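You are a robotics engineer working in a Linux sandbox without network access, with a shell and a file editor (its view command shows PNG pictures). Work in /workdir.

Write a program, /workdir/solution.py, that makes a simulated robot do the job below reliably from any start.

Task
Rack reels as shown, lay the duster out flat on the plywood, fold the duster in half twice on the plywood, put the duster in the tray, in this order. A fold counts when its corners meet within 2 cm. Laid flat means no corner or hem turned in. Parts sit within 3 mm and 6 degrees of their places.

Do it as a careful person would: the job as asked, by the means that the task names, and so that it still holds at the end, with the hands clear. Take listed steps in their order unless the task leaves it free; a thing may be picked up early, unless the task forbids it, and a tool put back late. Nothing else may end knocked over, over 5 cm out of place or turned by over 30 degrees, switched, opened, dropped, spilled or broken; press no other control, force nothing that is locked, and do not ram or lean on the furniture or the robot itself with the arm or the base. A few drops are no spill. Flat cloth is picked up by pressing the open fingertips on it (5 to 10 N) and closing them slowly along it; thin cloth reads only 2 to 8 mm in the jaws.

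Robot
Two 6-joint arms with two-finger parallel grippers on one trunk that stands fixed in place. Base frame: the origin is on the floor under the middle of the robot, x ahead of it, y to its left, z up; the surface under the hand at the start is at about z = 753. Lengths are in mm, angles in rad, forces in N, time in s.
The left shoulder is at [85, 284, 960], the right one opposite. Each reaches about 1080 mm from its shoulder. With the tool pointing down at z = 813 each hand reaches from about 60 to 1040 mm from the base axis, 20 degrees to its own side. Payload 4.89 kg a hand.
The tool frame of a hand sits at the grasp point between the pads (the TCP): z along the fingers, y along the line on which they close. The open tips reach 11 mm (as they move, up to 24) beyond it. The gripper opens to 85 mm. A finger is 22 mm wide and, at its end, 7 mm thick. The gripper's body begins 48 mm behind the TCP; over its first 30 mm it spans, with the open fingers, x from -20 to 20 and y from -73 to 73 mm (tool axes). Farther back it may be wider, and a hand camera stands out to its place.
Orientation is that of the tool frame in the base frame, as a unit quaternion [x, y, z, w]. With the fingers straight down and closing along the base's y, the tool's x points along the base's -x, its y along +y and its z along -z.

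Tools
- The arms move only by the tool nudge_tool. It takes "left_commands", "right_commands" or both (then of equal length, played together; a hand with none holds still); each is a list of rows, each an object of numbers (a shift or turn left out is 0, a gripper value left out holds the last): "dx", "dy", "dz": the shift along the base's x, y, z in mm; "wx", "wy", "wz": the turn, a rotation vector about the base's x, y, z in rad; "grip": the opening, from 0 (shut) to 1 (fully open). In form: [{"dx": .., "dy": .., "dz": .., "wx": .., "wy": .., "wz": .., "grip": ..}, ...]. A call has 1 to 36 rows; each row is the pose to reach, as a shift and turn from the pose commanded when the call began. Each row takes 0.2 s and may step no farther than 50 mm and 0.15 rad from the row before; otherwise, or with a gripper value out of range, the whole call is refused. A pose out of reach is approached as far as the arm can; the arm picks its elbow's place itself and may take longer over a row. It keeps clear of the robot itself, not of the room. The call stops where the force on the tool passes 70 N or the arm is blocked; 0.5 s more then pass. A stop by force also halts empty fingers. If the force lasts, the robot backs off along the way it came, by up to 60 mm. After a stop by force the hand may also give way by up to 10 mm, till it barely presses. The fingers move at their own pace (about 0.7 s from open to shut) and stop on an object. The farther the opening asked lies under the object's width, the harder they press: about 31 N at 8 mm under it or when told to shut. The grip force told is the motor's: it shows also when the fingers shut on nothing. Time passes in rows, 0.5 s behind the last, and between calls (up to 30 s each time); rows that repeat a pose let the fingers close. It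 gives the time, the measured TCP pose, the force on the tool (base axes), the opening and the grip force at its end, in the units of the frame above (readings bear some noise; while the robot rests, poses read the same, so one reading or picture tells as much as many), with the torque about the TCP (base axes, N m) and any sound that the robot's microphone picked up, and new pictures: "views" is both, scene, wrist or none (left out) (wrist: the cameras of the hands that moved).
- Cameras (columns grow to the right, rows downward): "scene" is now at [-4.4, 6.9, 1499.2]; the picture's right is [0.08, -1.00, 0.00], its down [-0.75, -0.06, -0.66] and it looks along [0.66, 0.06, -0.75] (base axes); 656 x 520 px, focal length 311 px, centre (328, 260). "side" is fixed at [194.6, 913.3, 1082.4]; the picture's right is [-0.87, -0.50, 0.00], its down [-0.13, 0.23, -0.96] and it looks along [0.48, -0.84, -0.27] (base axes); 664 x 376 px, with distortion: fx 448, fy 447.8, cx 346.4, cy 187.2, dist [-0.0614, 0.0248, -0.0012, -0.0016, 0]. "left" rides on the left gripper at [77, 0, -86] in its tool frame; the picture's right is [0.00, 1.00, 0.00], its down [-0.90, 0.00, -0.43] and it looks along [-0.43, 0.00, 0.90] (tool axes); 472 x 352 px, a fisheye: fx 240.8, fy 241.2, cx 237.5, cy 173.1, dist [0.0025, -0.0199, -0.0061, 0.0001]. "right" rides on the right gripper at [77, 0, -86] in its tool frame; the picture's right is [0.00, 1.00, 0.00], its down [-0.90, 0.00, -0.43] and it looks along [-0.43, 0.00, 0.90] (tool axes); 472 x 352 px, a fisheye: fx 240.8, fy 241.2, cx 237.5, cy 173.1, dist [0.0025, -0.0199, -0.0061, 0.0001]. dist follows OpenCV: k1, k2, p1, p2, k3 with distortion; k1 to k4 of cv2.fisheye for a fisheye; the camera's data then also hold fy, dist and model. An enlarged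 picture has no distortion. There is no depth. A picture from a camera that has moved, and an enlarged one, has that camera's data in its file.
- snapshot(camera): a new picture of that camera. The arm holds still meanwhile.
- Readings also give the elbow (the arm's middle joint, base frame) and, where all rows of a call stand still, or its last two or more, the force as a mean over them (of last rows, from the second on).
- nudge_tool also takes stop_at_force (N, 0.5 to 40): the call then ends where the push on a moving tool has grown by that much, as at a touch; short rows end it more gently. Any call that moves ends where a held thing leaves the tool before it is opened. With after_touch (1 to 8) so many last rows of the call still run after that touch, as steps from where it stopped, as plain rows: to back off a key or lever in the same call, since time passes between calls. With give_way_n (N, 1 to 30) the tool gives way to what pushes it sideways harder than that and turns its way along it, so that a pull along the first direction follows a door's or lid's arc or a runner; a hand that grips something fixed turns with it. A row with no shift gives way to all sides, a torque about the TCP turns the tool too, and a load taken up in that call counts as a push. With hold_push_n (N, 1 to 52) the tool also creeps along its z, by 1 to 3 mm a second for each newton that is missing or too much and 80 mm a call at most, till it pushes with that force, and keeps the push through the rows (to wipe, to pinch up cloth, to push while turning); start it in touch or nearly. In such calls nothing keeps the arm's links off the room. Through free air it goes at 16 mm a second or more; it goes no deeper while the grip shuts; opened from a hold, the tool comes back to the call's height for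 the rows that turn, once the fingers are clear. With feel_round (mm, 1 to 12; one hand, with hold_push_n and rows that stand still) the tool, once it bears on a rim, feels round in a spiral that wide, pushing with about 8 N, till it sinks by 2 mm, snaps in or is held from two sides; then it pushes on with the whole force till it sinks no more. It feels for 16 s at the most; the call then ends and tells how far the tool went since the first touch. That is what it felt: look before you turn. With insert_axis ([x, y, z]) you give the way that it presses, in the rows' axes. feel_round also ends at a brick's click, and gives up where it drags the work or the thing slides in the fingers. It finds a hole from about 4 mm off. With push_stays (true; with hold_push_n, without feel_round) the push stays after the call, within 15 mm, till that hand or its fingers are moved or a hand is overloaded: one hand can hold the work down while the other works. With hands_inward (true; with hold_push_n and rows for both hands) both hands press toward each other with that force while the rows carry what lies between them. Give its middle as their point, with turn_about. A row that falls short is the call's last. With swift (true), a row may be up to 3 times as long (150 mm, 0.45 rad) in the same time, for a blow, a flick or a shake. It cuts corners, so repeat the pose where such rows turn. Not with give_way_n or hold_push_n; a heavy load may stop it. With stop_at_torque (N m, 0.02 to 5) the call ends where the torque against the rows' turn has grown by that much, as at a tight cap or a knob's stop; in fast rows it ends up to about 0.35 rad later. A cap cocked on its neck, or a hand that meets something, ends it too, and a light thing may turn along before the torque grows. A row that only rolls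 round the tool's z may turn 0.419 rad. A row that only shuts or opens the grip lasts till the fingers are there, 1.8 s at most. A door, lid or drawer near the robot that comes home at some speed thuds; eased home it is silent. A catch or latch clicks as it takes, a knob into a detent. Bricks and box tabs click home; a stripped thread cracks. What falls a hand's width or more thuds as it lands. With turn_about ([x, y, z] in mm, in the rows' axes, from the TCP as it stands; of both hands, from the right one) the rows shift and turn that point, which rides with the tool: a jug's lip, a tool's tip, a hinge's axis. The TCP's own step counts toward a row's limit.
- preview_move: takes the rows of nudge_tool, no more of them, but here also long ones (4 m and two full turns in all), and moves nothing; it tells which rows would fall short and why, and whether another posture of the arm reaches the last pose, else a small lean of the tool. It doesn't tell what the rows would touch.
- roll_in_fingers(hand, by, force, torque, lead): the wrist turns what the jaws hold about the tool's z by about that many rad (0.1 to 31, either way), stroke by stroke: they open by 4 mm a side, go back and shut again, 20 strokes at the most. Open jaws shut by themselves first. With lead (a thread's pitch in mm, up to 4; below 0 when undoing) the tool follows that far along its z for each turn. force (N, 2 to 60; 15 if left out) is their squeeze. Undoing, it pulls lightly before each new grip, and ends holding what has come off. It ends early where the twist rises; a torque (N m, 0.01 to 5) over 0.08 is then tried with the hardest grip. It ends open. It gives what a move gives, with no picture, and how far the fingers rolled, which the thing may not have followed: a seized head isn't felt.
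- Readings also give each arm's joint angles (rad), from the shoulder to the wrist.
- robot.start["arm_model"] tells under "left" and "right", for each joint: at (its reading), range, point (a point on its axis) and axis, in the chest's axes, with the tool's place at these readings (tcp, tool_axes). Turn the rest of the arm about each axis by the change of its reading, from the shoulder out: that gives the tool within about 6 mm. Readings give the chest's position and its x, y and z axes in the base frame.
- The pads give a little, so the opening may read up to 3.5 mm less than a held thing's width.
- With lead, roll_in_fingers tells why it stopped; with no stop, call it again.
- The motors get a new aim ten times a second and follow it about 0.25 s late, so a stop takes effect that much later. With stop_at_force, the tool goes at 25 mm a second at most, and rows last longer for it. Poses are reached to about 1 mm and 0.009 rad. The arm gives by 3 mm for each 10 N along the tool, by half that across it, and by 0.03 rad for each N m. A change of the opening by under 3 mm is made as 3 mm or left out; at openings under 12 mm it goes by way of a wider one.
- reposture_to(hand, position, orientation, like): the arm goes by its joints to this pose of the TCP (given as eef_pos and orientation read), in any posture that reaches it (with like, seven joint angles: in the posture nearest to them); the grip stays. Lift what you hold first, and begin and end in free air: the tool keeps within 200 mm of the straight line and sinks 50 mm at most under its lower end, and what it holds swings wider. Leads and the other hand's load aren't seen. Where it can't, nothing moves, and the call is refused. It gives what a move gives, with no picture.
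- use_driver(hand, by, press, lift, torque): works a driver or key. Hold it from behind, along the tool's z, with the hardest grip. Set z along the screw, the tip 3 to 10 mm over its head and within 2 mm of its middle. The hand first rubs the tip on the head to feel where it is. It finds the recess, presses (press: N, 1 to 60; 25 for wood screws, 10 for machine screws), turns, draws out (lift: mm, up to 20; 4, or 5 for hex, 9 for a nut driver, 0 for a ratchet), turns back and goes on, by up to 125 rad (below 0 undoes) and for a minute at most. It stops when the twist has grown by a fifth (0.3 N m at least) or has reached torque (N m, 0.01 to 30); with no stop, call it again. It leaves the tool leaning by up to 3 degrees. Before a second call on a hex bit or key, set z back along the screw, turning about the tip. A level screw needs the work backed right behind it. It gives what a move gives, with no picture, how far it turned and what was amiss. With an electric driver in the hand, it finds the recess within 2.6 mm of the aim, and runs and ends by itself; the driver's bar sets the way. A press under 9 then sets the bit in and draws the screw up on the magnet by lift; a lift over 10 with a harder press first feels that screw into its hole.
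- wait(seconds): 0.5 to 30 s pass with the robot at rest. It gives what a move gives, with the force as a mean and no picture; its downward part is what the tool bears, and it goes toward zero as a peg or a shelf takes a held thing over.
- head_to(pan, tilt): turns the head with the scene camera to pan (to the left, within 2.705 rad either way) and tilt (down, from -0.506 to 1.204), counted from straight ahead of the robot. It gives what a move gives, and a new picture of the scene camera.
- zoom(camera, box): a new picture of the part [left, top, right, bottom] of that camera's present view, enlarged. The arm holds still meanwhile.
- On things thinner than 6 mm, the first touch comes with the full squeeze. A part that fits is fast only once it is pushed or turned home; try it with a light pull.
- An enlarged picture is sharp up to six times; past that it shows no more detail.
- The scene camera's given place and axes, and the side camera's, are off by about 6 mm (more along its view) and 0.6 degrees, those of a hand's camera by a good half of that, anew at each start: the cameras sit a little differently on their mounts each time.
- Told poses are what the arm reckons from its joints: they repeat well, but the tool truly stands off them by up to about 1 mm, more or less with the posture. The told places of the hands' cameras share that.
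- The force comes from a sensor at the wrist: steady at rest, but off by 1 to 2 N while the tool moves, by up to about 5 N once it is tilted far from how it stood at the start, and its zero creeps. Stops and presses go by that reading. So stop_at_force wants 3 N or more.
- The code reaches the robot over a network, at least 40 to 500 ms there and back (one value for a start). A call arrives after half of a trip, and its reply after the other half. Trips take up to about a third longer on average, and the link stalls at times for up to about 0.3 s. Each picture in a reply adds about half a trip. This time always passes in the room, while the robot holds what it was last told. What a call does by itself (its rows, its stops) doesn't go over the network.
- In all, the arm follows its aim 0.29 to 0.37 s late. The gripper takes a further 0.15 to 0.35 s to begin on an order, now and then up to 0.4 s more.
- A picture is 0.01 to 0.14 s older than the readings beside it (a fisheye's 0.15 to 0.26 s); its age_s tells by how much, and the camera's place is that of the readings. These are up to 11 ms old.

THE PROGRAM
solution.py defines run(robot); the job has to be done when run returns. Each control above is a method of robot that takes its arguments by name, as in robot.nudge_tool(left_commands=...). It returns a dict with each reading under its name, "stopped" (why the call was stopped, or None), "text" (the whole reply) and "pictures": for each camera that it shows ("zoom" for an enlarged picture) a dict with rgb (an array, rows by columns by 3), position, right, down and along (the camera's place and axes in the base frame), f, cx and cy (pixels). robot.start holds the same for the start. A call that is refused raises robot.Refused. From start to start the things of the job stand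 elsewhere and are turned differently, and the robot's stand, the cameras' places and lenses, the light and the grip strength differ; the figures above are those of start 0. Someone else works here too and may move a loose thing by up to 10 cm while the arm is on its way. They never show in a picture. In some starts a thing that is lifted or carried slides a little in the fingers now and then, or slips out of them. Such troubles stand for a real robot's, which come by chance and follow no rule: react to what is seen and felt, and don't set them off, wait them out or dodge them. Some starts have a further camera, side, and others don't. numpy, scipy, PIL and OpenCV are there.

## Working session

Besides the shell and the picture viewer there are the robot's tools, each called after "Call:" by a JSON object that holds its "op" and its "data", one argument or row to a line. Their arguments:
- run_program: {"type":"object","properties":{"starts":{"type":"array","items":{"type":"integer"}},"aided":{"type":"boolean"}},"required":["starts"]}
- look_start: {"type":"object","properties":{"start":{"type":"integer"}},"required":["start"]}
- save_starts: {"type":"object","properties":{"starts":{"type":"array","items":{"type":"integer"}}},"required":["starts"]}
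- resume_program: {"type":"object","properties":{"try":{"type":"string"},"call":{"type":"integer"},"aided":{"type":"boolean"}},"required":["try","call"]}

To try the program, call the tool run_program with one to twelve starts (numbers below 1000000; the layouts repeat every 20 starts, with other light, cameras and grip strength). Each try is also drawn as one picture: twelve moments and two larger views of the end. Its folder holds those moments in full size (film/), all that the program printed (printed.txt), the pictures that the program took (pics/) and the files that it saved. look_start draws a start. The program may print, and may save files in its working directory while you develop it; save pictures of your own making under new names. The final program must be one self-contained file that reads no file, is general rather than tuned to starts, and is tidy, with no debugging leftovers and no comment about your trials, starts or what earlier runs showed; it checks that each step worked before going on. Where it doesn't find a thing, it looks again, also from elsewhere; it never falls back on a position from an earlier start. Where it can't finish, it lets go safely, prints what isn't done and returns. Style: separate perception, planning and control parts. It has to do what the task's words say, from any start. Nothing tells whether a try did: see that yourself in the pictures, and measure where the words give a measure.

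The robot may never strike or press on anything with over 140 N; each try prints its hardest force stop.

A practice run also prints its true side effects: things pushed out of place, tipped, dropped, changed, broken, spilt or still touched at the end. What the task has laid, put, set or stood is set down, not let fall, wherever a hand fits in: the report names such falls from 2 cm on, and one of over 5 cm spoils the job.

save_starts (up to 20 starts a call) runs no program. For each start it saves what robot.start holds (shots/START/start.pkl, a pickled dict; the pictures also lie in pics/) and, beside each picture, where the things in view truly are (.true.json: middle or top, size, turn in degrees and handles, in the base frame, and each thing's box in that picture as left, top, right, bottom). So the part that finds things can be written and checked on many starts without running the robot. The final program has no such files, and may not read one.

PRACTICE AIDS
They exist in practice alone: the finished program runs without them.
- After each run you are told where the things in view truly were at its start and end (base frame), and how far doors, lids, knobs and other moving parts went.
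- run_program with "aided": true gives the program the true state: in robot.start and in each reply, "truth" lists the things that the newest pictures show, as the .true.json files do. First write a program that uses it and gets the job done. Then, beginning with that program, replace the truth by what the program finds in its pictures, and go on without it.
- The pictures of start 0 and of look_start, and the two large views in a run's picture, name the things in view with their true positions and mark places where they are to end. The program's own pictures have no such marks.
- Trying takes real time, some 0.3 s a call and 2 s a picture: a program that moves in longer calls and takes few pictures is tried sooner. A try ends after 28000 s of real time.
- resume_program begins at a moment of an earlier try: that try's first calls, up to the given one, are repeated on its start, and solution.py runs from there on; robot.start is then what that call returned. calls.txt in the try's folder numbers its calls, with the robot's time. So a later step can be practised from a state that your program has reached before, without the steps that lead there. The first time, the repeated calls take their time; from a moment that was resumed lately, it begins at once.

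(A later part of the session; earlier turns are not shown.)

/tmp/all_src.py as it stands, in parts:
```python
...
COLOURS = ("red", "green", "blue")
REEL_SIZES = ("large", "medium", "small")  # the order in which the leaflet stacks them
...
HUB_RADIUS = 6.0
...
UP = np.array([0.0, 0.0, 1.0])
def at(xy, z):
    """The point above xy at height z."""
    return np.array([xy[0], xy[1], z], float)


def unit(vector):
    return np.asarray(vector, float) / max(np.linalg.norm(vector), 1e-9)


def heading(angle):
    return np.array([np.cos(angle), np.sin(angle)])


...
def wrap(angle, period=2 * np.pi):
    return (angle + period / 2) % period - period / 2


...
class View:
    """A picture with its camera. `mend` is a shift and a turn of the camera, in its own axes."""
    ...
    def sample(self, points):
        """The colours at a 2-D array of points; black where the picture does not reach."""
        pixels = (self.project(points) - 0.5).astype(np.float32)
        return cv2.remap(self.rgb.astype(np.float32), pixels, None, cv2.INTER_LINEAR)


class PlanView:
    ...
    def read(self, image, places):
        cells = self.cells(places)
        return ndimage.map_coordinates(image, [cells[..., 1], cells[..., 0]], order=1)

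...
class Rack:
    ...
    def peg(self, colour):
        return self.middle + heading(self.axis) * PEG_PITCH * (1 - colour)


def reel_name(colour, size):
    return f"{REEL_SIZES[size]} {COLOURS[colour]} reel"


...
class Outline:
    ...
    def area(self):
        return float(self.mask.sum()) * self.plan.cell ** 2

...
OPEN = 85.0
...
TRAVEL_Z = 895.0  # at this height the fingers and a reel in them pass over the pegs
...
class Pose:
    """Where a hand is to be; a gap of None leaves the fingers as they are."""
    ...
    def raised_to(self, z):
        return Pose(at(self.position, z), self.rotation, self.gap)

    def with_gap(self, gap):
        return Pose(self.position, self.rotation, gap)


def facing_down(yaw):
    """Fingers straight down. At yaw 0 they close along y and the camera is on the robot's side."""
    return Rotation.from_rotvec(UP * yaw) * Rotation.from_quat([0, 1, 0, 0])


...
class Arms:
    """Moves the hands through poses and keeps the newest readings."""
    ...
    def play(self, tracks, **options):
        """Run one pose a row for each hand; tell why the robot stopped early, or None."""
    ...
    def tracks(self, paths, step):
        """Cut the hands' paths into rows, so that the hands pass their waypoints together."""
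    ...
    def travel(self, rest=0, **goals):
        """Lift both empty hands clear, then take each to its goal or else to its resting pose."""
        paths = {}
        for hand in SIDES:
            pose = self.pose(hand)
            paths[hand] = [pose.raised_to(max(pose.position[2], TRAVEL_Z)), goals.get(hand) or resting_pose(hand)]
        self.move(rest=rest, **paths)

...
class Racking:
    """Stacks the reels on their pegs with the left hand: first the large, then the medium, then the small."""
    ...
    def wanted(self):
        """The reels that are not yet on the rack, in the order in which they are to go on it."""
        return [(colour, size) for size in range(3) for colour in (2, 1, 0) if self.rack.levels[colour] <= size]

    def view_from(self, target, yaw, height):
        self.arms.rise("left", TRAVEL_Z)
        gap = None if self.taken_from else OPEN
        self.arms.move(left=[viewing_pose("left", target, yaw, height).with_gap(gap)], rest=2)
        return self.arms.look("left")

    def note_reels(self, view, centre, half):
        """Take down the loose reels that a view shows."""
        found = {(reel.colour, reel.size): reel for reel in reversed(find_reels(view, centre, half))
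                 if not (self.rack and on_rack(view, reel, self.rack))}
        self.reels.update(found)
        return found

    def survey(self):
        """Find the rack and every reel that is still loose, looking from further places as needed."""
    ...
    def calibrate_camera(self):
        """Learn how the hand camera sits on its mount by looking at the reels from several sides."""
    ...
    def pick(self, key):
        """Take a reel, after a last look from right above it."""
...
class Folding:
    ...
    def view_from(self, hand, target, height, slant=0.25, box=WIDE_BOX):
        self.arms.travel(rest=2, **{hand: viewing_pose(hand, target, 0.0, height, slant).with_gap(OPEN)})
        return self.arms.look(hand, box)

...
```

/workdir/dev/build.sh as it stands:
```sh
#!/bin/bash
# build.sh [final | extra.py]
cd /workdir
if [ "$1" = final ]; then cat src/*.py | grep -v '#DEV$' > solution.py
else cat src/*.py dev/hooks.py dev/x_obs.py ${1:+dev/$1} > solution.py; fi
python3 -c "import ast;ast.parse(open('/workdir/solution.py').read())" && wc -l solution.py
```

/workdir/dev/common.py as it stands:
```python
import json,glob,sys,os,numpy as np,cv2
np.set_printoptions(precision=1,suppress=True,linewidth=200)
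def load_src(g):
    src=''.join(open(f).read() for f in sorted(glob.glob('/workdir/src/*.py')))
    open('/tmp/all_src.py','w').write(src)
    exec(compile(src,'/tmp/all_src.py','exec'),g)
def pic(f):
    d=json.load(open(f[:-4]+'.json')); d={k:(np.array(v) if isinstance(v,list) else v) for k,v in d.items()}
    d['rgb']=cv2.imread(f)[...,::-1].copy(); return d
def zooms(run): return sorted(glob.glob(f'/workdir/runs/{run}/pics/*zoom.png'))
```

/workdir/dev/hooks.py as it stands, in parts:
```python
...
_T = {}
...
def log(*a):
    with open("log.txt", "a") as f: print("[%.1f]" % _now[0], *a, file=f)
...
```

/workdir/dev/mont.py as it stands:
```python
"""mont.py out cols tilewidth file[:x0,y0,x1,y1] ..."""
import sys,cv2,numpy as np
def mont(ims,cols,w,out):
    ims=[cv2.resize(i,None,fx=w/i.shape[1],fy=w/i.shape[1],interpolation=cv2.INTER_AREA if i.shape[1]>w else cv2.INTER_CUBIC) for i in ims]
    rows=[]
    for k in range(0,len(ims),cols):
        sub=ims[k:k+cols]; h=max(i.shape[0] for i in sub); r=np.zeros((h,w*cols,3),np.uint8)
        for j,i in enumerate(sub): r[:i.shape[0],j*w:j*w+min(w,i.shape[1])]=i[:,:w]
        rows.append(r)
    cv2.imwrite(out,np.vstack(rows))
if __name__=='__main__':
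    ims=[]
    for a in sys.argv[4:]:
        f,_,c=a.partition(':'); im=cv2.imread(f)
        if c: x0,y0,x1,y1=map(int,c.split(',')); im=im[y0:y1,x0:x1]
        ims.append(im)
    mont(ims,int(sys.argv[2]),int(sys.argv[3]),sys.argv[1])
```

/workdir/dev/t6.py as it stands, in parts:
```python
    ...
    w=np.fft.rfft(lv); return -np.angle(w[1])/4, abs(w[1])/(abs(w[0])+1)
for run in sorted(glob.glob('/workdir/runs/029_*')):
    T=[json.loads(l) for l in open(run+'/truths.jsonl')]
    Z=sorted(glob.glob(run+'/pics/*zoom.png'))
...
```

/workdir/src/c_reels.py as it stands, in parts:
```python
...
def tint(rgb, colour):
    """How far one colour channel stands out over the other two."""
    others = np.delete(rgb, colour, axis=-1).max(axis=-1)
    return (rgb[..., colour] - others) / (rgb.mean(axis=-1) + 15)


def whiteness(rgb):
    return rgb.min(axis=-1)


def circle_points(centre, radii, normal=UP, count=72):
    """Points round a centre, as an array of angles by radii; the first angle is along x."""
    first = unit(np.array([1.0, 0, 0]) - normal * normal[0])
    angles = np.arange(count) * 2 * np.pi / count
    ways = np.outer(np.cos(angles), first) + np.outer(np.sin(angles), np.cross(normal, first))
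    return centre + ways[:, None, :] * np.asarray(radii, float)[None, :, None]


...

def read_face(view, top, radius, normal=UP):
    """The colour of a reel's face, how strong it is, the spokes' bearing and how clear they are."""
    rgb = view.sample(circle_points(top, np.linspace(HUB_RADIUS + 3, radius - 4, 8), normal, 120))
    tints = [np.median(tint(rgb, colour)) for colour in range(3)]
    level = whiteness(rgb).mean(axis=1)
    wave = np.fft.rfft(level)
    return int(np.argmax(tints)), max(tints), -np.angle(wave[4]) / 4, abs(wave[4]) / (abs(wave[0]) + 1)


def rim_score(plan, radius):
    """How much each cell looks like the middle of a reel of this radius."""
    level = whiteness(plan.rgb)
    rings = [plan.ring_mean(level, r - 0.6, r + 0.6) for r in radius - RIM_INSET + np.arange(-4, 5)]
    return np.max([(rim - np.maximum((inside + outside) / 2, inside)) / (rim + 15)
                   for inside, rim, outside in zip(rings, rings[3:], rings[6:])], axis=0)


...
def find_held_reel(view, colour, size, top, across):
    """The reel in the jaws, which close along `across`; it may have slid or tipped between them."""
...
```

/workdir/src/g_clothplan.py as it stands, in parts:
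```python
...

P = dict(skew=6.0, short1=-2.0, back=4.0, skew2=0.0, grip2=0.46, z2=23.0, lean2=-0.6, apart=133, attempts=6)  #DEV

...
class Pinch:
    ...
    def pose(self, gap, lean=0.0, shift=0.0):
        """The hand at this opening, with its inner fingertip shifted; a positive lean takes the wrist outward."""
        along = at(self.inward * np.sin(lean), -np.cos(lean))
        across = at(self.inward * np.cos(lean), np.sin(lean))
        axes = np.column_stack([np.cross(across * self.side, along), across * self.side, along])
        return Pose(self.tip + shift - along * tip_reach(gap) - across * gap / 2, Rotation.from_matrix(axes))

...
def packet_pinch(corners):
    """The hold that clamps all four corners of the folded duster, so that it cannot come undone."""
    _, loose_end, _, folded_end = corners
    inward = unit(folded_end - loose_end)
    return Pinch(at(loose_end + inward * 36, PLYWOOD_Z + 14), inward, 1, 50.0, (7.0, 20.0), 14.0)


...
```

View /workdir/dev/o.png

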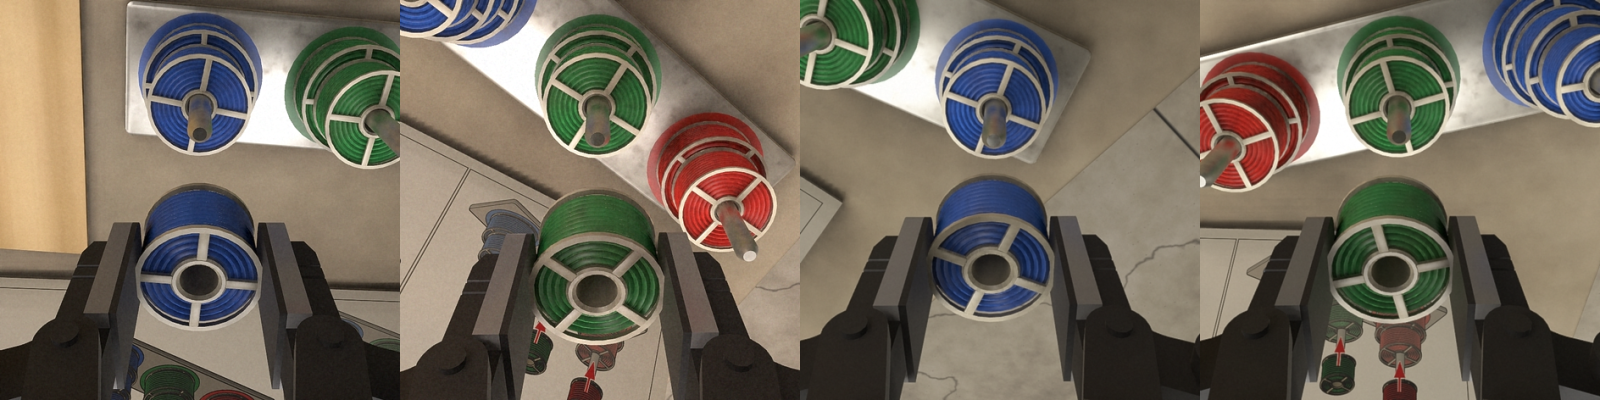

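```bash
cd /workdir && python3 - <<'EOF'
import re
p='src/c_reels.py'; s=open(p).read()
old=s[s.index('def read_face'):s.index('def rim_score')]
new='''def read_face(view, top, radius, normal=UP):
    """The colour of a reel's face, how strong it is, the spokes' bearing and how clear they are."""
    rgb = view.sample(circle_points(top, np.linspace(HUB_RADIUS + 3, radius - 4, 8), normal, 240))
    tints = [np.median(tint(rgb, colour)) for colour in range(3)]
    quarter = np.median(whiteness(rgb).reshape(4, 60, -1), axis=0).mean(axis=1)  # a peg may hide one spoke
    wave = np.fft.rfft(quarter)
    crest = np.fft.rfft(np.maximum(quarter - (quarter.max() + quarter.min()) / 2, 0))
    return int(np.argmax(tints)), max(tints), -np.angle(crest[1]) / 4, abs(wave[1]) / (abs(wave[0]) + 1)


'''
s=s.replace(old,new); open(p,'w').write(s)
EOF
sed -i 's/(7.0, 20.0), 14.0)/(5.0, 20.0), 14.0)/' src/g_clothplan.py
cat > dev/t7.py <<'EOF'
from common import *
load_src(globals())
res={0:[],1:[],2:[]}
for run in sorted(glob.glob('/workdir/runs/029_*'))[:5]:
    T=[json.loads(l) for l in open(run+'/truths.jsonl')]
    Z=sorted(glob.glob(run+'/pics/*zoom.png'))
    for t,z in zip(T,Z):
        p=pic(z)
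        if p['rgb'].shape[:2]!=(472,472): continue
        v=View(p)
        for o in t['truth'] or []:
            if 'reel' in o['name'] and 'rack' not in o['name'] and o['centre'][2]>860:
                s=REEL_SIZES.index(o['name'].split()[0]); c=COLOURS.index(o['name'].split()[1])
                h=find_held_reel(v,c,s,np.array(o['centre'])+UP*12,unit(at(-p['right'],0)))
                if h: res[s].append(np.degrees(wrap(h.spokes-np.radians(o['yaw']),np.pi/2)))
                else: print('none',z)
for s in res: print(s,np.array(res[s]))
EOF
cd dev; python3 t7.py; grep -h "^\[[0-9.]*\] mend" ../runs/029_*/log.txt; for r in ../runs/029_*; do tail -1 $r/truths.jsonl >/dev/null; head -1 $r/truths.jsonl | python3 -c "
import json,sys,math; t=json.load(sys.stdin)['truth'][0]; print(t['name'],t['yaw'],math.radians(t['yaw']))"; done
```

```text
0 [ 0.7 -0.   0.1 -0.7 -0.2 -0.3 -0.3 -0.1  0.6  0.  -0.2  0.5  1.2  1.1  1. ]
1 [-0.2  0.1 -0.5 -0.3  0.3  0.1 -0.1 -0.2  0.4  1.6  0.2  0.5  0.6  0.9  1.   0.8]
2 [-0.2  0.2  0.   0.7 -0.6  0.6  0.1  0.8  0.1  0.4 -0.2  0.6  0.7  1.1  0.6]
[23.1] mend [ 2.6  2.1 -5.1] [ 1.4 -2.5  0.9] 35 Rack(middle=array([752.1, 395.4]), axis=1.5679916744730018, levels=[0, 0, 0])
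[23.1] mend [ 1.  -0.  -0.6] [-1.3  4.9  0.2] 36 Rack(middle=array([814. , 391.7]), axis=-1.6559337222705766, levels=[0, 0, 0])
[26.5] mend [-3.  -1.2  2.1] [1.  2.  2.4] 36 Rack(middle=array([839.3, 441.9]), axis=1.6323019516478967, levels=[0, 0, 0])
[26.9] mend [ 1.  -0.3  4.5] [-2.3 -2.2  0.4] 35 Rack(middle=array([803.7, 438. ]), axis=1.5689012890049803, levels=[0, 0, 0])
[27.9] mend [ 0.1  0.1 10.1] [4.4 3.2 0.8] 36 Rack(middle=array([824.8, 457.9]), axis=1.4137932134599, levels=[0, 0, 0])
[27.9] mend [2.  2.2 4.2] [-0.   1.9  0.2] 36 Rack(middle=array([834.3, 319.3]), axis=-1.2277453705347479, levels=[0, 0, 0])
[28.2] mend [ 4.5 -4.3 13.9] [ 0.9 -2.5  1.6] 35 Rack(middle=array([754.5, 444. ]), axis=1.5649989762685068, levels=[0, 0, 0])
[23.3] mend [-1.8  1.  -0.4] [0.3 0.3 1.4] 35 Rack(middle=array([743. , 298.7]), axis=-1.605729794584341, levels=[0, 0, 0])
reel rack -90.0 -1.5707963267948966
reel rack 85.0 1.4835298641951802
reel rack -86.0 -1.5009831567151235
reel rack -90.0 -1.5707963267948966
reel rack -100.0 -1.7453292519943295
reel rack 109.0 1.9024088846738192
reel rack -90.0 -1.5707963267948966
reel rack 88.0 1.53588974175501
```

```bash
cd /workdir && python3 dev/sum.py 029 | cut -c1-260; python3 dev/sum.py 028 | grep -E "==|MAX" | cut -c1-130
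```

```text
== 029_start4
 | TROUBLE a move was cut short: stopped in row 5 (left hand): the held thing left the tool; the commanded pose is now the measured o | TROUBLE the jaws did not close on the small blue reel | things [719.6 55.2] [655.6 89.2] err [ 0.6 -0.8]
[323.0] after step 0: open 0.37 top 805 | 1 0.377 [151.4 233.7 143.5 164.6] [262.3 226.5] F c[0.33, 0.4, 2.28] | p[-1, -1] g[6.5, 4.4] T-1.2,
[358.7] after step 0: open 1.0 top 762 | 1 1.021 [314.8 309.9 308.5 312.7] [440. 441.] T | p[-1, 0] g[6.1, 6.5]
[383.0] after step 1: open 0.52 top 770 miss L [-3, -6] R [6, -3] | 2 0.509 [316.2 144.9 318.1 152.3] [348.6 351.9] T | p[1] g[8.5]
[404.2] after step 2: open 0.26 top 785 [[3, 8], [3, -5], [5, -4]] MAX 13 | 3 0.246 [154.5 147.3 146.4 151.1] [212.5 211.1] T | p[1] g[8.8] | again [-11.3 2.9] 
[442.0] after step 3: open 0.27 top 781 [[1, 2], [4, -10], [1, -10]] MAX 12 | 4 0.255 [157.5 155.1 141.4 151.5] [215.1 212.7] T
== 029_start7
 | TROUBLE the jaws did not close on the medium green reel | things [725.4 0.4] [655.4 -59.6] err [0.4 0.4]
[244.1] after step 0: open 0.36 top 812 | 1 0.362 [217.8 146. 161.3 149.7] [218.5 257. ] F c[0.28, 0.34, 1.59] | p[-1, 0] g[6.5, 6.8] T-1.9,
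[273.6] after step 0: open 1.0 top 762 | 1 1.021 [315.1 311.6 307.5 311.8] [440.2 440.9] T | p[-1, 0] g[6.0, 6.8]
[295.2] after step 1: open 0.53 top 770 miss L [-4, -11] R [6, -6] | 2 0.511 [317.1 145.1 317.5 152.4] [347.7 353.1] T | p[1] g[7.5]
[315.6] after step 2: open 0.27 top 786 [[6, 1], [5, -8], [5, -7]] MAX 9 | 3 0.252 [154.9 149.3 144.9 152.5] [214.8 210.4] T | p[1] g[8.3] | again None 
[348.5] after step 3: open 0.26 top 788 [[5, -4], [6, -14], [-1, -13]] MAX 15 | 4 0.262 [159. 154.2 142.1 153. ] [214.2 215.6] T
== 029_start19
 | things [728.6 69.9] [652.6 41.9] err [-2.4 1.9]
[238.2] after step 0: open 0.33 top 812 | 1 0.333 [157.8 191. 140.5 163.2] [257.3 200.3] F c[0.29, 0.86, 1.58] | p[-1, 0] g[5.2, 4.1] T-0.6,
[270.9] after step 0: open 0.99 top 762 | 1 1.023 [315.7 312.5 304.9 310.4] [439.1 440.2] T | p[-1, 0] g[5.5, 4.1]
[293.7] after step 1: open 0.53 top 770 miss L [-5, -9] R [3, -5] | 2 0.513 [317.2 148. 317. 153.1] [348. 354.] T | p[1] g[6.3]
[311.3] after step 2: open 0.28 top 785 [[2, 4], [1, -7], [3, -5]] MAX 11 | 3 0.251 [156.4 149.3 146. 151.9] [213.3 213.3] T | p[1] g[7.0] | TROUBLE the fingers did not take up the cloth as planned
[336.4] after step 3: open 0.26 top 784 [[-3, 3], [-2, -9], [2, -7]] MAX 12 | 4 0.251 [155. 149.2 145.1 153.1] [213.9 211.9] T | 3 0.251 [155. 149.2 145.1 153.1] [213.9 211.9] T | p[2] g[7.0] | TROUBLE the fingers did not take up the cloth as planned
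[359.1] after step 3: open 0.27 top 784 [[-4, 3], [-2, -9], [1, -7]] MAX 12 | 4 0.251 [154.5 149.7 145.7 152.3] [213.9 211.8] T | 3 0.251 [154.5 149.7 145.7 152.3] [213.9 211.8] T | p[1] g[6.7] | TROUBLE the fingers did not take up the cloth as planned
[381.5] after step 3: open 0.27 top 784 [[-6, 1], [-3, -11], [0, -8]] MAX 12 | 4 0.251 [155.9 148.5 145.6 152.5] [214. 211.8] T | 3 0.251 [155.9 148.5 145.6 152.5] [214. 211.8] T
== 029_start20
 | TROUBLE a move was cut short: stopped in row 5 (left hand): the held thing left the tool; the commanded pose is now the measured o | TROUBLE a move was cut short: stopped in row 5 (left hand): the held thing left the tool; the commanded pose is now the meas
[343.0] after step 0: open 0.36 top 807 | 1 0.375 [122.3 195.5 201.9 149.6] [245.8 219.1] F c[0.34, 0.37, 1.3] | p[0, 0] g[5.6, 5.9] T-1.5,
[375.5] after step 0: open 0.99 top 762 | 1 1.023 [315.1 313.2 304.2 310.7] [439.6 439.4] T | p[0, -1] g[5.9, 6.5]
[397.3] after step 1: open 0.52 top 769 miss L [-2, -6] R [2, -5] | 2 0.509 [316.1 147.1 317.9 152.8] [348.9 352.4] T | p[1] g[6.8]
[414.6] after step 2: open 0.27 top 785 [[4, 3], [2, -8], [1, -5]] MAX 11 | 3 0.250 [155.9 149.6 145.7 150.5] [213.4 211.9] T | p[1] g[7.8] | again [-7.5 -4.1] 
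[448.2] after step 3: open 0.26 top 783 [[9, 1], [7, -12], [6, -10]] MAX 14 | 4 0.262 [160.3 157.5 145.3 151.6] [217.2 217.2] T
== 029_start22
 | things [735.4 57.3] [703.4 91.3] err [-1.6 1.3]
[280.1] after step 0: open 0.37 top 806 | 1 0.369 [159.3 226.6 143.3 165.1] [262.8 225.7] F c[0.44, 0.45, 2.11] | p[0, -1] g[6.3, 4.5] T-1.6,
[314.8] after step 0: open 0.99 top 762 | 1 1.023 [315.5 310.7 307.4 311.1] [439.5 440.7] T | p[0, 0] g[6.3, 6.0]
[338.8] after step 1: open 0.51 top 769 miss L [-4, -8] R [8, -6] | 2 0.512 [308.4 152.5 317.2 151.3] [348.1 347.3] T | p[2] g[7.5]
[359.1] after step 2: open 0.27 top 786 [[1, 7], [-1, -4], [7, -6]] MAX 14 | 3 0.250 [152.8 151.2 146. 151. ] [212.5 212.5] T | p[1] g[8.4] | again [-3. 1.5] 
[395.1] after step 3: open 0.27 top 783 [[5, 4], [5, -7], [8, -11]] MAX 15 | 4 0.262 [160.2 157. 144.6 152.2] [217.2 216.5] T
== 029_start33
 | TROUBLE a move was cut short: stopped in row 8 (left hand): the held thing left the tool; the commanded pose is now the measured o | things [796.6 57.7] [706.6 89.7] err [ 1.6 -0.3]
[281.5] after step 0: open 0.37 top 805 | 1 0.377 [227.4 145.6 158.1 159.8] [225.1 259.5] F c[0.28, 0.35, 2.94] | p[-1, 0] g[5.5, 5.3] T-0.7,
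[314.7] after step 0: open 0.99 top 763 | 1 1.025 [314.8 312.2 309.2 312.6] [442.1 441. ] T | p[0, 0] g[4.3, 4.1]
[337.7] after step 1: open 0.51 top 771 miss L [-4, -8] R [5, -3] | 2 0.507 [315.5 146.5 316.4 151.7] [347.4 351.3] T | p[2] g[8.4]
[357.8] after step 2: open 0.26 top 785 [[6, 6], [3, -6], [3, -3]] MAX 12 | 3 0.250 [156. 150.6 143. 151.3] [213.7 211.1] T | p[2] g[7.9] | again None 
[391.8] after step 3: open 0.27 top 782 [[4, 2], [6, -10], [1, -9]] MAX 12 | 4 0.251 [154.3 154.2 140.8 150.2] [212.2 211.5] T
== 029_start34
 | things [679.7 127.8] [653.7 87.8] err [-1.3 -2.2]
[287.6] after step 0: open 0.36 top 805 | 1 0.372 [151.3 225.4 145.1 157.9] [258.7 218.7] F c[0.26, 0.33, 1.79] | p[0, -1] g[6.0, 4.4] T-0.3,
[325.9] after step 0: open 0.99 top 762 | 1 1.025 [316.4 311.2 307.8 311.7] [442. 439.7] T | p[-1, 0] g[6.8, 4.4]
[352.7] after step 1: open 0.52 top 770 miss L [-6, -10] R [6, -7] | 2 0.510 [319.1 144.7 318.9 150.2] [348.2 354.7] T | p[1] g[8.1]
[376.8] after step 2: open 0.26 top 786 [[8, -1], [5, -11], [4, -7]] MAX 12 | 3 0.252 [157.2 148.8 147.1 149.5] [214.7 211.4] T | p[1] g[8.3] | again [-9.4 0.1] 
[414.9] after step 3: open 0.26 top 788 [[5, -2], [6, -14], [-2, -12]] MAX 15 | 4 0.255 [157.3 153. 138.3 151.8] [209.9 214.2] T
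== 029_start37
 | TROUBLE the jaws did not close on the small red reel | things [697.7 -21.8] [703.7 -59.8] err [-1.3 0.2]
[331.6] after step 0: open 0.37 top 809 | 1 0.384 [166.2 224.2 173.9 135.1] [259.6 226. ] F c[0.33, 0.34, 2.01] | p[0, 0] g[5.5, 6.8] T-1.5,
[370.7] after step 0: open 0.99 top 762 | 1 1.025 [315.1 313.9 309.2 313.5] [443.5 441.6] T | p[0, 0] g[4.0, 4.8]
[398.6] after step 1: open 0.51 top 769 miss L [-5, -8] R [3, -4] | 2 0.512 [316.4 147.5 317.1 151.3] [347.8 352.5] T | p[2] g[6.5]
[425.5] after step 2: open 0.26 top 784 [[6, 3], [4, -9], [3, -5]] MAX 12 | 3 0.252 [156.3 150. 145.9 151. ] [214.5 211.9] T | p[1] g[7.6] | again [-14.9 1.3] 
[464.2] after step 3: open 0.27 top 782 [[11, -2], [12, -14], [2, -12]] MAX 18 | 4 0.269 [160. 160.6 144.1 154. ] [217.5 219.7] T
== 028_start4
[124.3] after step 2: open 0.27 top 785 [[3, 12], [4, -3], [5, -3]] MAX 15 | 3 0.262 [155.5 156.4 150.6 157.4] [220.2 218.2] T | p
```

```bash
cd /workdir && grep -B1 -h "held thing left" runs/0*/moves.txt | cut -c1-170 | grep -v "^--" | head -60; grep -c "held thing left" runs/0*/moves.txt | grep -v ":0"; ls runs | wc -l; cat runs/029_start20/printed.txt | tail -5; ls runs/029_start20
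```

```text
75
The reels are racked, and the duster lies folded in the tray.
calls.txt
film
film.png
log.txt
moves.txt
pics
printed.txt
solution.py
truths.jsonl
```

```bash
cd /workdir && for s in 20 4 33; do echo == $s; grep -E "pick|TROUBLE|survey" runs/029_start$s/log.txt | cut -c1-125 | grep -B1 -A2 TROUBLE | grep -v "^--"; done; grep -n "gap 0\|gap [0-9]\." runs/029_start20/moves.txt | head -8 | cut -c1-200
```

```text
== 20
[32.1] pick large blue reel [670.6 478.8 774. ] moved [-0.6  0.3  0. ] err [-0.4  0.8] yaw 0.00
[40.0] TROUBLE a move was cut short: stopped in row 5 (left hand): the held thing left the tool; the commanded pose is now th
[42.2] survey [606.7 391.5] Rack(middle=array([814.1, 392.1]), axis=-1.6568333009442657, levels=[0, 0, 0]) [(0, 0), (0, 1), (
[48.6] pick large blue reel [670.5 491.  774. ] moved [-0.7  0.1  0. ] err [-0.5  1. ] yaw 0.00
[68.6] pick large green reel [677.8 286.7 774. ] moved [-0.3 -0.4  0. ] err [-0.2  0.7] yaw 0.65
[76.7] TROUBLE a move was cut short: stopped in row 5 (left hand): the held thing left the tool; the commanded pose is now th
[79.0] survey [607.8 397.2] Rack(middle=array([814.2, 392.2]), axis=-1.655854131592802, levels=[0, 0, 1]) [(0, 0), (0, 1), (0
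[86.2] pick large green reel [677.5 286.  774. ] moved [-0.6 -0.1  0. ] err [-0.5  1. ] yaw 0.65
[94.2] TROUBLE a move was cut short: stopped in row 6 (left hand): the held thing left the tool; the commanded pose is now th
[96.5] survey [600.9 386.6] Rack(middle=array([814.5, 392.2]), axis=-1.6548181088444167, levels=[0, 0, 1]) [(0, 0), (0, 1), (
[103.7] pick large green reel [680.7 289.4 774. ] moved [-0.5  0.6  0. ] err [-0.3  1.4] yaw -0.70
[145.2] pick medium blue reel [556. 373. 774.] moved [0.3 0.1 0. ] err [-0.  1.] yaw -0.10
[152.2] TROUBLE a move was cut short: stopped in row 5 (left hand): the held thing left the tool; the commanded pose is now t
[154.0] survey [601.3 386.8] Rack(middle=array([814.4, 392.2]), axis=-1.6538169580995097, levels=[1, 1, 1]) [(0, 1), (0, 2), 
[158.9] pick medium blue reel [557.2 368.5 774. ] moved [0.  0.1 0. ] err [-0.8  0.5] yaw -0.15
[220.6] pick medium red reel [599.2 299.7 774. ] moved [ 0.  -0.2  0. ] err [0.2 0.7] yaw 0.00
[228.1] TROUBLE a move was cut short: stopped in row 6 (left hand): the held thing left the tool; the commanded pose is now t
[230.4] survey [578.6 402.6] Rack(middle=array([814.9, 392.3]), axis=-1.6545596622686607, levels=[1, 2, 2]) [(0, 1), (0, 2), 
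[235.1] pick medium red reel [631.9 305.  774. ] moved [ 0.2 -0.3  0. ] err [-0.1  1. ] yaw 0.00
[262.9] pick small blue reel [479.5 329.2 774. ] moved [-0.9 -0.1  0. ] err [-0.5  1.2] yaw 0.00
[269.2] TROUBLE the jaws did not close on the small blue reel
[272.6] survey [605.7 401. ] Rack(middle=array([814.7, 392. ]), axis=-1.6586950249418981, levels=[2, 2, 2]) [(0, 2), (1, 2), 
[277.8] pick small blue reel [501.5 388.9 774. ] moved [-0.3 -0.1  0. ] err [-0.5  0.9] yaw 0.00
== 4
[140.1] pick medium green reel [568.4 531.5 774. ] moved [-0.5  0.5  0. ] err [-0.6 -0.5] yaw 0.55
[149.6] TROUBLE a move was cut short: stopped in row 5 (left hand): the held thing left the tool; the commanded pose is now t
[152.0] survey [614.7 474.5] Rack(middle=array([755.1, 444. ]), axis=1.5667087446336938, levels=[1, 1, 2]) [(0, 1), (0, 2), (
[159.7] pick medium green reel [566.1 537.2 774. ] moved [-0.3 -0.7  0. ] err [ 0.1 -0.8] yaw -1.15
[220.6] pick small blue reel [513.  575.8 774. ] moved [-0.5  0.2  0. ] err [ 0.  -0.2] yaw 0.00
[229.8] TROUBLE the jaws did not close on the small blue reel
[234.1] survey [584.2 476.6] Rack(middle=array([755.4, 443.8]), axis=1.5641272830042414, levels=[2, 2, 2]) [(0, 2), (1, 2), (
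[241.4] pick small blue reel [465.3 539.4 774. ] moved [-0.9 -0.8  0. ] err [-0.7 -0.6] yaw 0.00
== 33
[148.1] pick medium green reel [550.7 511.7 774. ] moved [-0.1  0.2  0. ] err [-0.3 -0.3] yaw -0.70
[157.2] TROUBLE a move was cut short: stopped in row 8 (left hand): the held thing left the tool; the commanded pose is now t
[159.5] survey [658.2 442.9] Rack(middle=array([803.8, 437.5]), axis=1.5659826452374992, levels=[1, 1, 2]) [(0, 1), (0, 2), (
[166.0] pick medium green reel [633.2 486.3 774. ] moved [-0.3  0.1  0. ] err [-0.8 -0.7] yaw 0.00
11:17 [40.0] {'left_commands': 10} | l [705.1 476.9 896.7] F[-0.4 -0.5  0. ] gap 0.0 gf 27.5 
26:37 [76.7] {'left_commands': 10} | l [725.8 321.4 897.2] F[ 0.2 -0.3 -0.4] gap 0.0 gf 18.0 
32:45 [94.2] {'left_commands': 10} | l [749.4 336.8 899.2] F[-0.4 -0.3 -0.6] gap 0.0 gf 3.1 
95:127 [228.1] {'left_commands': 11} | l [705.1 309.  900.5] F[-0.6 -0.4 -0.3] gap 0.0 gf 7.1 
115:153 [267.7] {'left_commands': 1} | l [479.4 329.8 783.8] F[-0.5 -0.7  0.3] gap 0.0 gf 33.3 
153:205 [357.1] {'left_commands': 10, 'right_commands': 10, 'hold_push_n': 7} | l [709.4 180.6 780.4] F[-2.2  0.4  6.8] gap 5.6 gf 5.3 | r [798.3   5.3 779.8] F[-1.  -2.7  8.1] gap 5.9 gf 5.0 
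154:206 [363.6] {'left_commands': 29, 'right_commands': 29} | l [ 409.9  152.7 1075.5] F[ 0.2 -1.5  0. ] gap 5.6 gf 6.3 | r [ 409.6 -118.4 1074.3] F[-0.1  1.3 -0.2] gap 5.9 gf 4.3 
155:207 [369.5] {'left_commands': 26, 'right_commands': 26} | l [784.9 151.6 783.1] F[-0.4 -1.9  0.2] gap 5.6 gf 6.5 | r [ 784.3 -119.4  783. ] F[-1.1  1.2  1. ] gap 5.9 gf 5.1 
```

```bash
cd /workdir && sed -i 's/skew2=0.0, grip2/skew2=-3.0, grip2/' src/g_clothplan.py && cat > dev/x_drop.py <<'EOF'
def _dev(robot):
    arms = Arms(robot)
    arms.travel(left=arms.pose("left"))
    r = Racking(arms); r.survey(); r.calibrate_camera()
    rng = np.random.default_rng(int(abs(r.area[0]) * 10))
    for key in r.wanted():
        try:
            r.survey_soft = True
            reel, yaw = r.pick(key)
        except (Trouble, KeyError) as t:
            log("skip", key, t); continue
        facing = wrap(yaw + r.rack.axis - reel.spokes, np.pi / 2)
        hover = Pose(at(r.rack.peg(reel.colour) + heading(facing) * 20, TRAVEL_Z + 10), facing_down(facing))
        tr = arms.tracks({"left": [arms.pose("left").raised_to(TRAVEL_Z), hover]}, 40)["left"]
        k = int(rng.integers(1, max(len(tr) - 2, 2)))
        tr = tr[:k] + [p.with_gap(2 * reel.radius + 6) for p in tr[k:]] + [tr[-1].with_gap(OPEN)] * 6
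        arms.play({"left": tr}); r.taken_from = None
        v = r.view_from(r.area, 0, 420)
        t = _T.get(reel_name(*key))
        log("dropped", reel_name(*key), "row", k, "of", len(tr) - 6, "went", np.array(t["centre"]) - reel.top + UP * 12, "tilt", t["tilt"], "call", robot.n)
        r.reels = {}; r.note_reels(v, r.area, 400)
EOF
dev/build.sh x_drop.py
```

```text
1419 solution.py
```

Call:
{"op": "run_program", "data": {
  "starts": [1,4,13],
  "aided": true
}}

```text
start 1: the program ran to its end; ended at 195 s after 83 calls; force stops 0; side effects: none; picture: runs/030_start1/film.png
truly, at the start (base frame, mm): reel rack middle [817.0, 403.0, 795.0], turned -89.0 degrees; large red reel middle [711.0, 413.0, 762.0], turned -96.0 degrees; large green reel middle [688.0, 304.0, 762.0], turned -95.0 degrees; large blue reel middle [711.0, 508.0, 762.0], turned 17.0 degrees; medium red reel middle [590.0, 290.0, 762.0], turned 56.0 degrees; medium green reel middle [637.0, 400.0, 762.0], turned -84.0 degrees; medium blue reel middle [518.0, 312.0, 762.0], turned -92.0 degrees; small red reel middle [567.0, 420.0, 762.0], turned -157.0 degrees; small green reel middle [568.0, 528.0, 762.0], turned 112.0 degrees; small blue reel middle [462.0, 388.0, 762.0], turned -178.0 degrees; duster middle [661.0, -16.0, 770.0], its own corners [[626.0, 27.0, 756.0], [612.0, -80.0, 756.0], [713.0, -141.0, 757.0], [686.0, 120.0, 757.0]], 37% lying open; plywood top [655.0, 40.0, 753.0], turned -90.0 degrees; tray top [566.0, -339.0, 754.0], turned -87.0 degrees; tray middle [566.0, -339.0, 765.0], turned -87.0 degrees; shard middle [808.0, -326.0, 757.0], turned 147.0 degrees; shard middle [783.0, -366.0, 754.0], turned 168.0 degrees
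truly, at the end (base frame, mm): reel rack middle [817.0, 403.0, 795.0], turned -89.0 degrees; large red reel middle [763.0, 436.0, 767.0], turned -128.0 degrees; large green reel middle [696.0, 308.0, 762.0], turned -96.0 degrees; large blue reel middle [728.0, 478.0, 762.0], turned 8.0 degrees; medium red reel middle [599.0, 295.0, 762.0], turned 54.0 degrees; medium green reel middle [691.0, 396.0, 762.0], turned -81.0 degrees; medium blue reel middle [519.0, 314.0, 762.0], turned -94.0 degrees; small red reel middle [566.0, 420.0, 762.0], turned -163.0 degrees; small green reel middle [597.0, 511.0, 762.0], turned 101.0 degrees; small blue reel middle [461.0, 388.0, 762.0], turned -177.0 degrees; duster middle [661.0, -16.0, 770.0], its own corners [[626.0, 27.0, 756.0], [612.0, -80.0, 756.0], [713.0, -141.0, 757.0], [686.0, 120.0, 757.0]], 37% lying open; plywood top [655.0, 40.0, 753.0], turned -90.0 degrees; tray top [566.0, -339.0, 754.0], turned -87.0 degrees; tray middle [566.0, -339.0, 765.0], turned -87.0 degrees; plug middle [716.0, -445.0, 768.0], turned 67.0 degrees; relay middle [736.0, -564.0, 767.0], turned 0.0 degrees

start 4: the program ran to its end; ended at 206 s after 82 calls; force stops 0; side effects: none; picture: runs/030_start4/film.png
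truly, at the start (base frame, mm): reel rack middle [755.0, 445.0, 795.0], turned -90.0 degrees; large red reel middle [606.0, 436.0, 762.0], turned 66.0 degrees; large green reel middle [855.0, 474.0, 762.0], turned -68.0 degrees; large blue reel middle [650.0, 568.0, 762.0], turned -104.0 degrees; medium red reel middle [604.0, 357.0, 762.0], turned -105.0 degrees; medium green reel middle [569.0, 532.0, 762.0], turned -92.0 degrees; medium blue reel middle [501.0, 456.0, 762.0], turned -111.0 degrees; small red reel middle [576.0, 594.0, 762.0], turned -161.0 degrees; small green reel middle [491.0, 350.0, 762.0], turned -130.0 degrees; small blue reel middle [513.0, 576.0, 762.0], turned 89.0 degrees; duster middle [703.0, 48.0, 771.0], its own corners [[658.0, 71.0, 756.0], [674.0, -30.0, 756.0], [806.0, -53.0, 756.0], [679.0, 180.0, 757.0]], 37% lying open; plywood top [655.0, 90.0, 753.0], turned -90.0 degrees; tray top [566.0, -268.0, 754.0], turned -90.0 degrees; tray middle [566.0, -268.0, 765.0], turned -90.0 degrees
truly, at the end (base frame, mm): reel rack middle [755.0, 445.0, 795.0], turned -90.0 degrees; large red reel middle [707.0, 485.0, 768.0], turned 24.0 degrees; large green reel middle [853.0, 473.0, 762.0], turned -64.0 degrees; large blue reel middle [649.0, 566.0, 762.0], turned -106.0 degrees; medium red reel middle [649.0, 399.0, 762.0], turned -103.0 degrees; medium green reel middle [567.0, 434.0, 762.0], turned -99.0 degrees; medium blue reel middle [510.0, 442.0, 762.0], turned -103.0 degrees; small red reel middle [576.0, 593.0, 762.0], turned -172.0 degrees; small green reel middle [552.0, 380.0, 762.0], turned -132.0 degrees; small blue reel middle [676.0, 432.0, 762.0], turned 86.0 degrees; duster middle [703.0, 48.0, 771.0], its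 own corners [[658.0, 71.0, 756.0], [674.0, -30.0, 756.0], [806.0, -53.0, 756.0], [679.0, 180.0, 757.0]], 37% lying open; plywood top [655.0, 90.0, 753.0], turned -90.0 degrees; tray top [566.0, -268.0, 754.0], turned -90.0 degrees; tray middle [566.0, -268.0, 765.0], turned -90.0 degrees; plug middle [716.0, -395.0, 768.0], turned 67.0 degrees; relay middle [736.0, -514.0, 767.0], turned 0.0 degrees

start 13: the program ran to its end; ended at 188 s after 83 calls; force stops 0; side effects: none; picture: runs/030_start13/film.png
truly, at the start (base frame, mm): reel rack middle [804.0, 438.0, 795.0], turned -90.0 degrees; large red reel middle [624.0, 399.0, 762.0], turned 102.0 degrees; large green reel middle [531.0, 352.0, 762.0], turned -171.0 degrees; large blue reel middle [712.0, 412.0, 762.0], turned -160.0 degrees; medium red reel middle [544.0, 585.0, 762.0], turned 88.0 degrees; medium green reel middle [551.0, 512.0, 762.0], turned 55.0 degrees; medium blue reel middle [884.0, 401.0, 762.0], turned -116.0 degrees; small red reel middle [693.0, 570.0, 762.0], turned 137.0 degrees; small green reel middle [556.0, 434.0, 762.0], turned -77.0 degrees; small blue reel middle [698.0, 322.0, 762.0], turned 85.0 degrees; duster middle [778.0, 54.0, 771.0], its own corners [[737.0, 102.0, 756.0], [729.0, -10.0, 756.0], [833.0, -74.0, 757.0], [814.0, 189.0, 757.0]], 37% lying open; plywood top [705.0, 90.0, 753.0], turned -90.0 degrees; tray top [624.0, -263.0, 754.0], turned -90.0 degrees; tray middle [624.0, -263.0, 765.0], turned -90.0 degrees
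truly, at the end (base frame, mm): reel rack middle [804.0, 438.0, 795.0], turned -90.0 degrees; large red reel middle [750.0, 475.0, 767.0], turned 100.0 degrees; large green reel middle [533.0, 354.0, 762.0], turned -179.0 degrees; large blue reel middle [739.0, 403.0, 762.0], turned -171.0 degrees; medium red reel middle [544.0, 586.0, 762.0], turned 92.0 degrees; medium green reel middle [551.0, 513.0, 762.0], turned 59.0 degrees; medium blue reel middle [862.0, 388.0, 762.0], turned -103.0 degrees; small red reel middle [779.0, 542.0, 771.0], turned 161.0 degrees; small green reel middle [639.0, 440.0, 762.0], turned -81.0 degrees; small blue reel middle [707.0, 323.0, 762.0], turned 82.0 degrees; duster middle [778.0, 54.0, 771.0], its own corners [[737.0, 102.0, 756.0], [729.0, -10.0, 756.0], [833.0, -74.0, 757.0], [814.0, 189.0, 757.0]], 37% lying open; plywood top [705.0, 90.0, 753.0], turned -90.0 degrees; tray top [624.0, -263.0, 754.0], turned -90.0 degrees; tray middle [624.0, -263.0, 765.0], turned -90.0 degrees
```

```bash
cd /workdir && for s in 1 4 13; do grep -hE "dropped|skip" runs/030_start$s/log.txt | cut -c1-130; done; python3 dev/mont.py dev/o.png 3 520 $(for s in 1 4 13; do ls runs/030_start$s/pics/*zoom.png | tail -1; done)
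```

```text
[45.6] dropped large blue reel row 3 of 9 went [ 19.1 -29.1   0. ] tilt 0 call 19
[63.7] dropped large green reel row 3 of 8 went [9.8 4.1 0. ] tilt 0 call 27
[83.0] dropped large red reel row 7 of 14 went [54.  22.9  5. ] tilt 12 call 35
[101.5] dropped medium blue reel row 2 of 12 went [2.4 2.4 0. ] tilt 0 call 43
[120.5] dropped medium green reel row 4 of 9 went [55.3 -3.8  0. ] tilt 0 call 51
[139.0] dropped medium red reel row 2 of 11 went [10.5  5.9  0. ] tilt 0 call 59
[158.1] dropped small blue reel row 1 of 13 went [1.  0.4 0. ] tilt 0 call 67
[176.7] dropped small green reel row 2 of 11 went [ 30.2 -16.5   0. ] tilt 0 call 75
[194.5] dropped small red reel row 2 of 10 went [0.9 0.1 0. ] tilt 0 call 83
[51.2] dropped large blue reel row 1 of 9 went [-0.4 -1.1  0. ] tilt 0 call 19
[70.2] dropped large green reel row 2 of 6 went [-2.   0.2  0. ] tilt 0 call 27
[90.6] dropped large red reel row 8 of 12 went [101.  49.   6.] tilt 14 call 35
[110.5] dropped medium blue reel row 3 of 11 went [  9.3 -13.8   0. ] tilt 0 call 43
[124.4] skip (1, 1) the jaws did not close on the medium green reel
[144.0] dropped medium red reel row 3 of 9 went [45.6 42.   0. ] tilt 0 call 58
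[165.0] dropped small blue reel row 8 of 12 went [ 163.3 -143.5    0. ] tilt 0 call 66
[185.5] dropped small green reel row 4 of 11 went [61.1 30.8  0. ] tilt 0 call 74
[204.7] dropped small red reel row 2 of 9 went [ 0.6 -0.6  0. ] tilt 0 call 82
[46.0] dropped large blue reel row 3 of 7 went [ 27.1 -10.6   0. ] tilt 0 call 19
[63.7] dropped large green reel row 2 of 11 went [1.7 0.7 0. ] tilt 0 call 27
[81.3] dropped large red reel row 6 of 9 went [126.3  74.7   5. ] tilt 12 call 35
[98.8] dropped medium blue reel row 4 of 7 went [-22.1 -14.2   0. ] tilt 0 call 43
[117.8] dropped medium green reel row 1 of 11 went [ 0.  -0.2  0. ] tilt 0 call 51
[135.6] dropped medium red reel row 1 of 11 went [-0. -1.  0.] tilt 0 call 59
[153.0] dropped small blue reel row 2 of 7 went [8.8 0.  0. ] tilt 0 call 67
[170.4] dropped small green reel row 4 of 10 went [82.7  4.2  0. ] tilt 0 call 75
[188.0] dropped small red reel row 6 of 9 went [ 85.4 -28.9   9. ] tilt 0 call 83
```

View /workdir/dev/o.png

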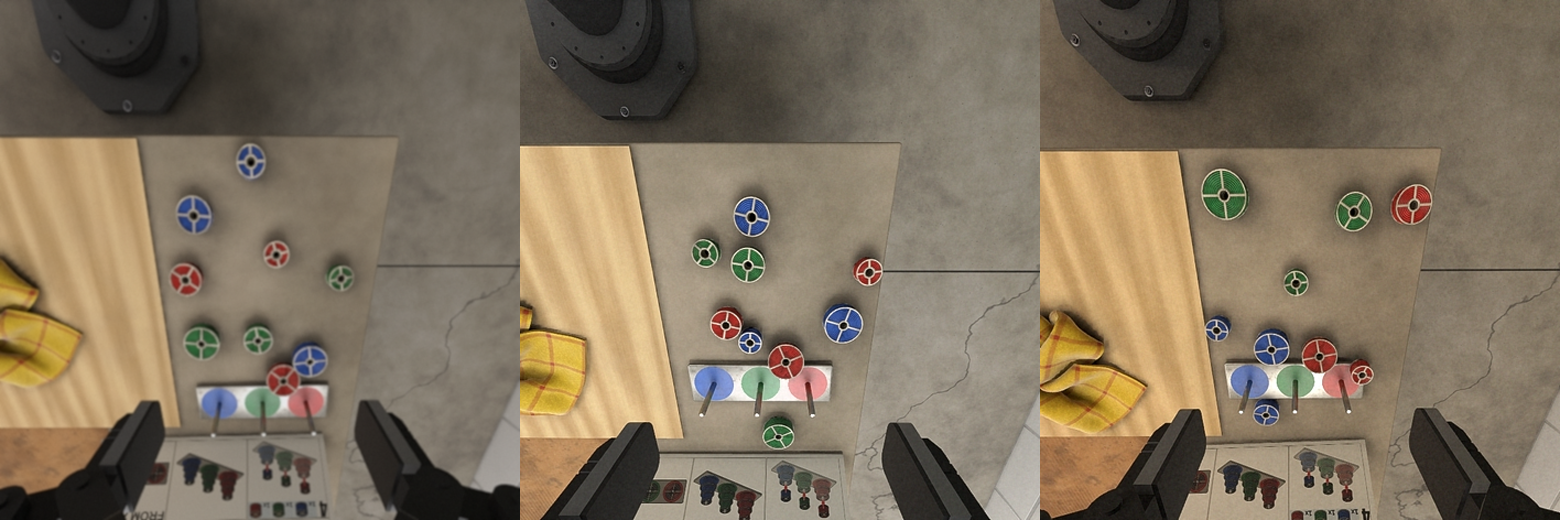

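```bash
cd /workdir && cat > dev/x_reels.py <<'EOF'
def _dev(robot):
    arms = Arms(robot)
    arms.travel(left=arms.pose("left"))
    Racking(arms).run()
    log("END", [(n.split()[0][0] + n.split()[1][0], t["centre"][2], round(np.degrees(wrap(np.radians(t["yaw"] - _T["reel rack"]["yaw"]), np.pi / 2)))) for n, t in _T.items() if n.endswith(" reel")])
EOF
dev/build.sh x_reels.py
```

```text
1403 solution.py
```

Call:
{"op": "resume_program", "data": {
  "try": "030_start13",
  "call": 83,
  "aided": true
}}

```text
start 13: the program ran to its end; ended at 976 s after 364 calls; force stops 0; side effects: rl large red is still touched; picture: runs/031_start13/film.png
truly, at the start (base frame, mm): reel rack middle [804.0, 438.0, 795.0], turned -90.0 degrees; large red reel middle [624.0, 399.0, 762.0], turned 102.0 degrees; large green reel middle [531.0, 352.0, 762.0], turned -171.0 degrees; large blue reel middle [712.0, 412.0, 762.0], turned -160.0 degrees; medium red reel middle [544.0, 585.0, 762.0], turned 88.0 degrees; medium green reel middle [551.0, 512.0, 762.0], turned 55.0 degrees; medium blue reel middle [884.0, 401.0, 762.0], turned -116.0 degrees; small red reel middle [693.0, 570.0, 762.0], turned 137.0 degrees; small green reel middle [556.0, 434.0, 762.0], turned -77.0 degrees; small blue reel middle [698.0, 322.0, 762.0], turned 85.0 degrees; duster middle [778.0, 54.0, 771.0], its own corners [[737.0, 102.0, 756.0], [729.0, -10.0, 756.0], [833.0, -74.0, 757.0], [814.0, 189.0, 757.0]], 37% lying open; plywood top [705.0, 90.0, 753.0], turned -90.0 degrees; tray top [624.0, -263.0, 754.0], turned -90.0 degrees; tray middle [624.0, -263.0, 765.0], turned -90.0 degrees
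truly, at the end (base frame, mm): reel rack middle [804.0, 438.0, 795.0], turned -90.0 degrees; large red reel middle [803.0, 514.0, 795.0], turned 90.0 degrees; large green reel middle [803.0, 439.0, 771.0], turned 180.0 degrees; large blue reel middle [803.0, 362.0, 771.0], turned 180.0 degrees; medium red reel middle [544.0, 586.0, 762.0], turned 92.0 degrees; medium green reel middle [551.0, 513.0, 762.0], turned 59.0 degrees; medium blue reel middle [862.0, 388.0, 762.0], turned -103.0 degrees; small red reel middle [778.0, 543.0, 771.0], turned 162.0 degrees; small green reel middle [639.0, 440.0, 762.0], turned -81.0 degrees; small blue reel middle [707.0, 323.0, 762.0], turned 82.0 degrees; duster middle [778.0, 54.0, 771.0], its own corners [[737.0, 102.0, 756.0], [729.0, -10.0, 756.0], [833.0, -74.0, 757.0], [814.0, 189.0, 757.0]], 37% lying open; plywood top [705.0, 90.0, 753.0], turned -90.0 degrees; tray top [624.0, -263.0, 754.0], turned -90.0 degrees; leaflet middle [1038.0, 361.0, 883.0], turned -88.0 degrees; tray middle [624.0, -263.0, 765.0], turned -90.0 degrees
Traceback (most recent call last):
  File "solution.py", line 1372, in run
    try: _dev(_Spy(robot))
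         ~~~~^^^^^^^^^^^^^
  File "solution.py", line 1402, in _dev
    Racking(arms).run()
    ~~~~~~~~~~~~~~~~~^^
  File "solution.py", line 967, in run
    raise GiveUp(self.setback)
<run_path>.GiveUp: the large red reel did not go onto its peg
```

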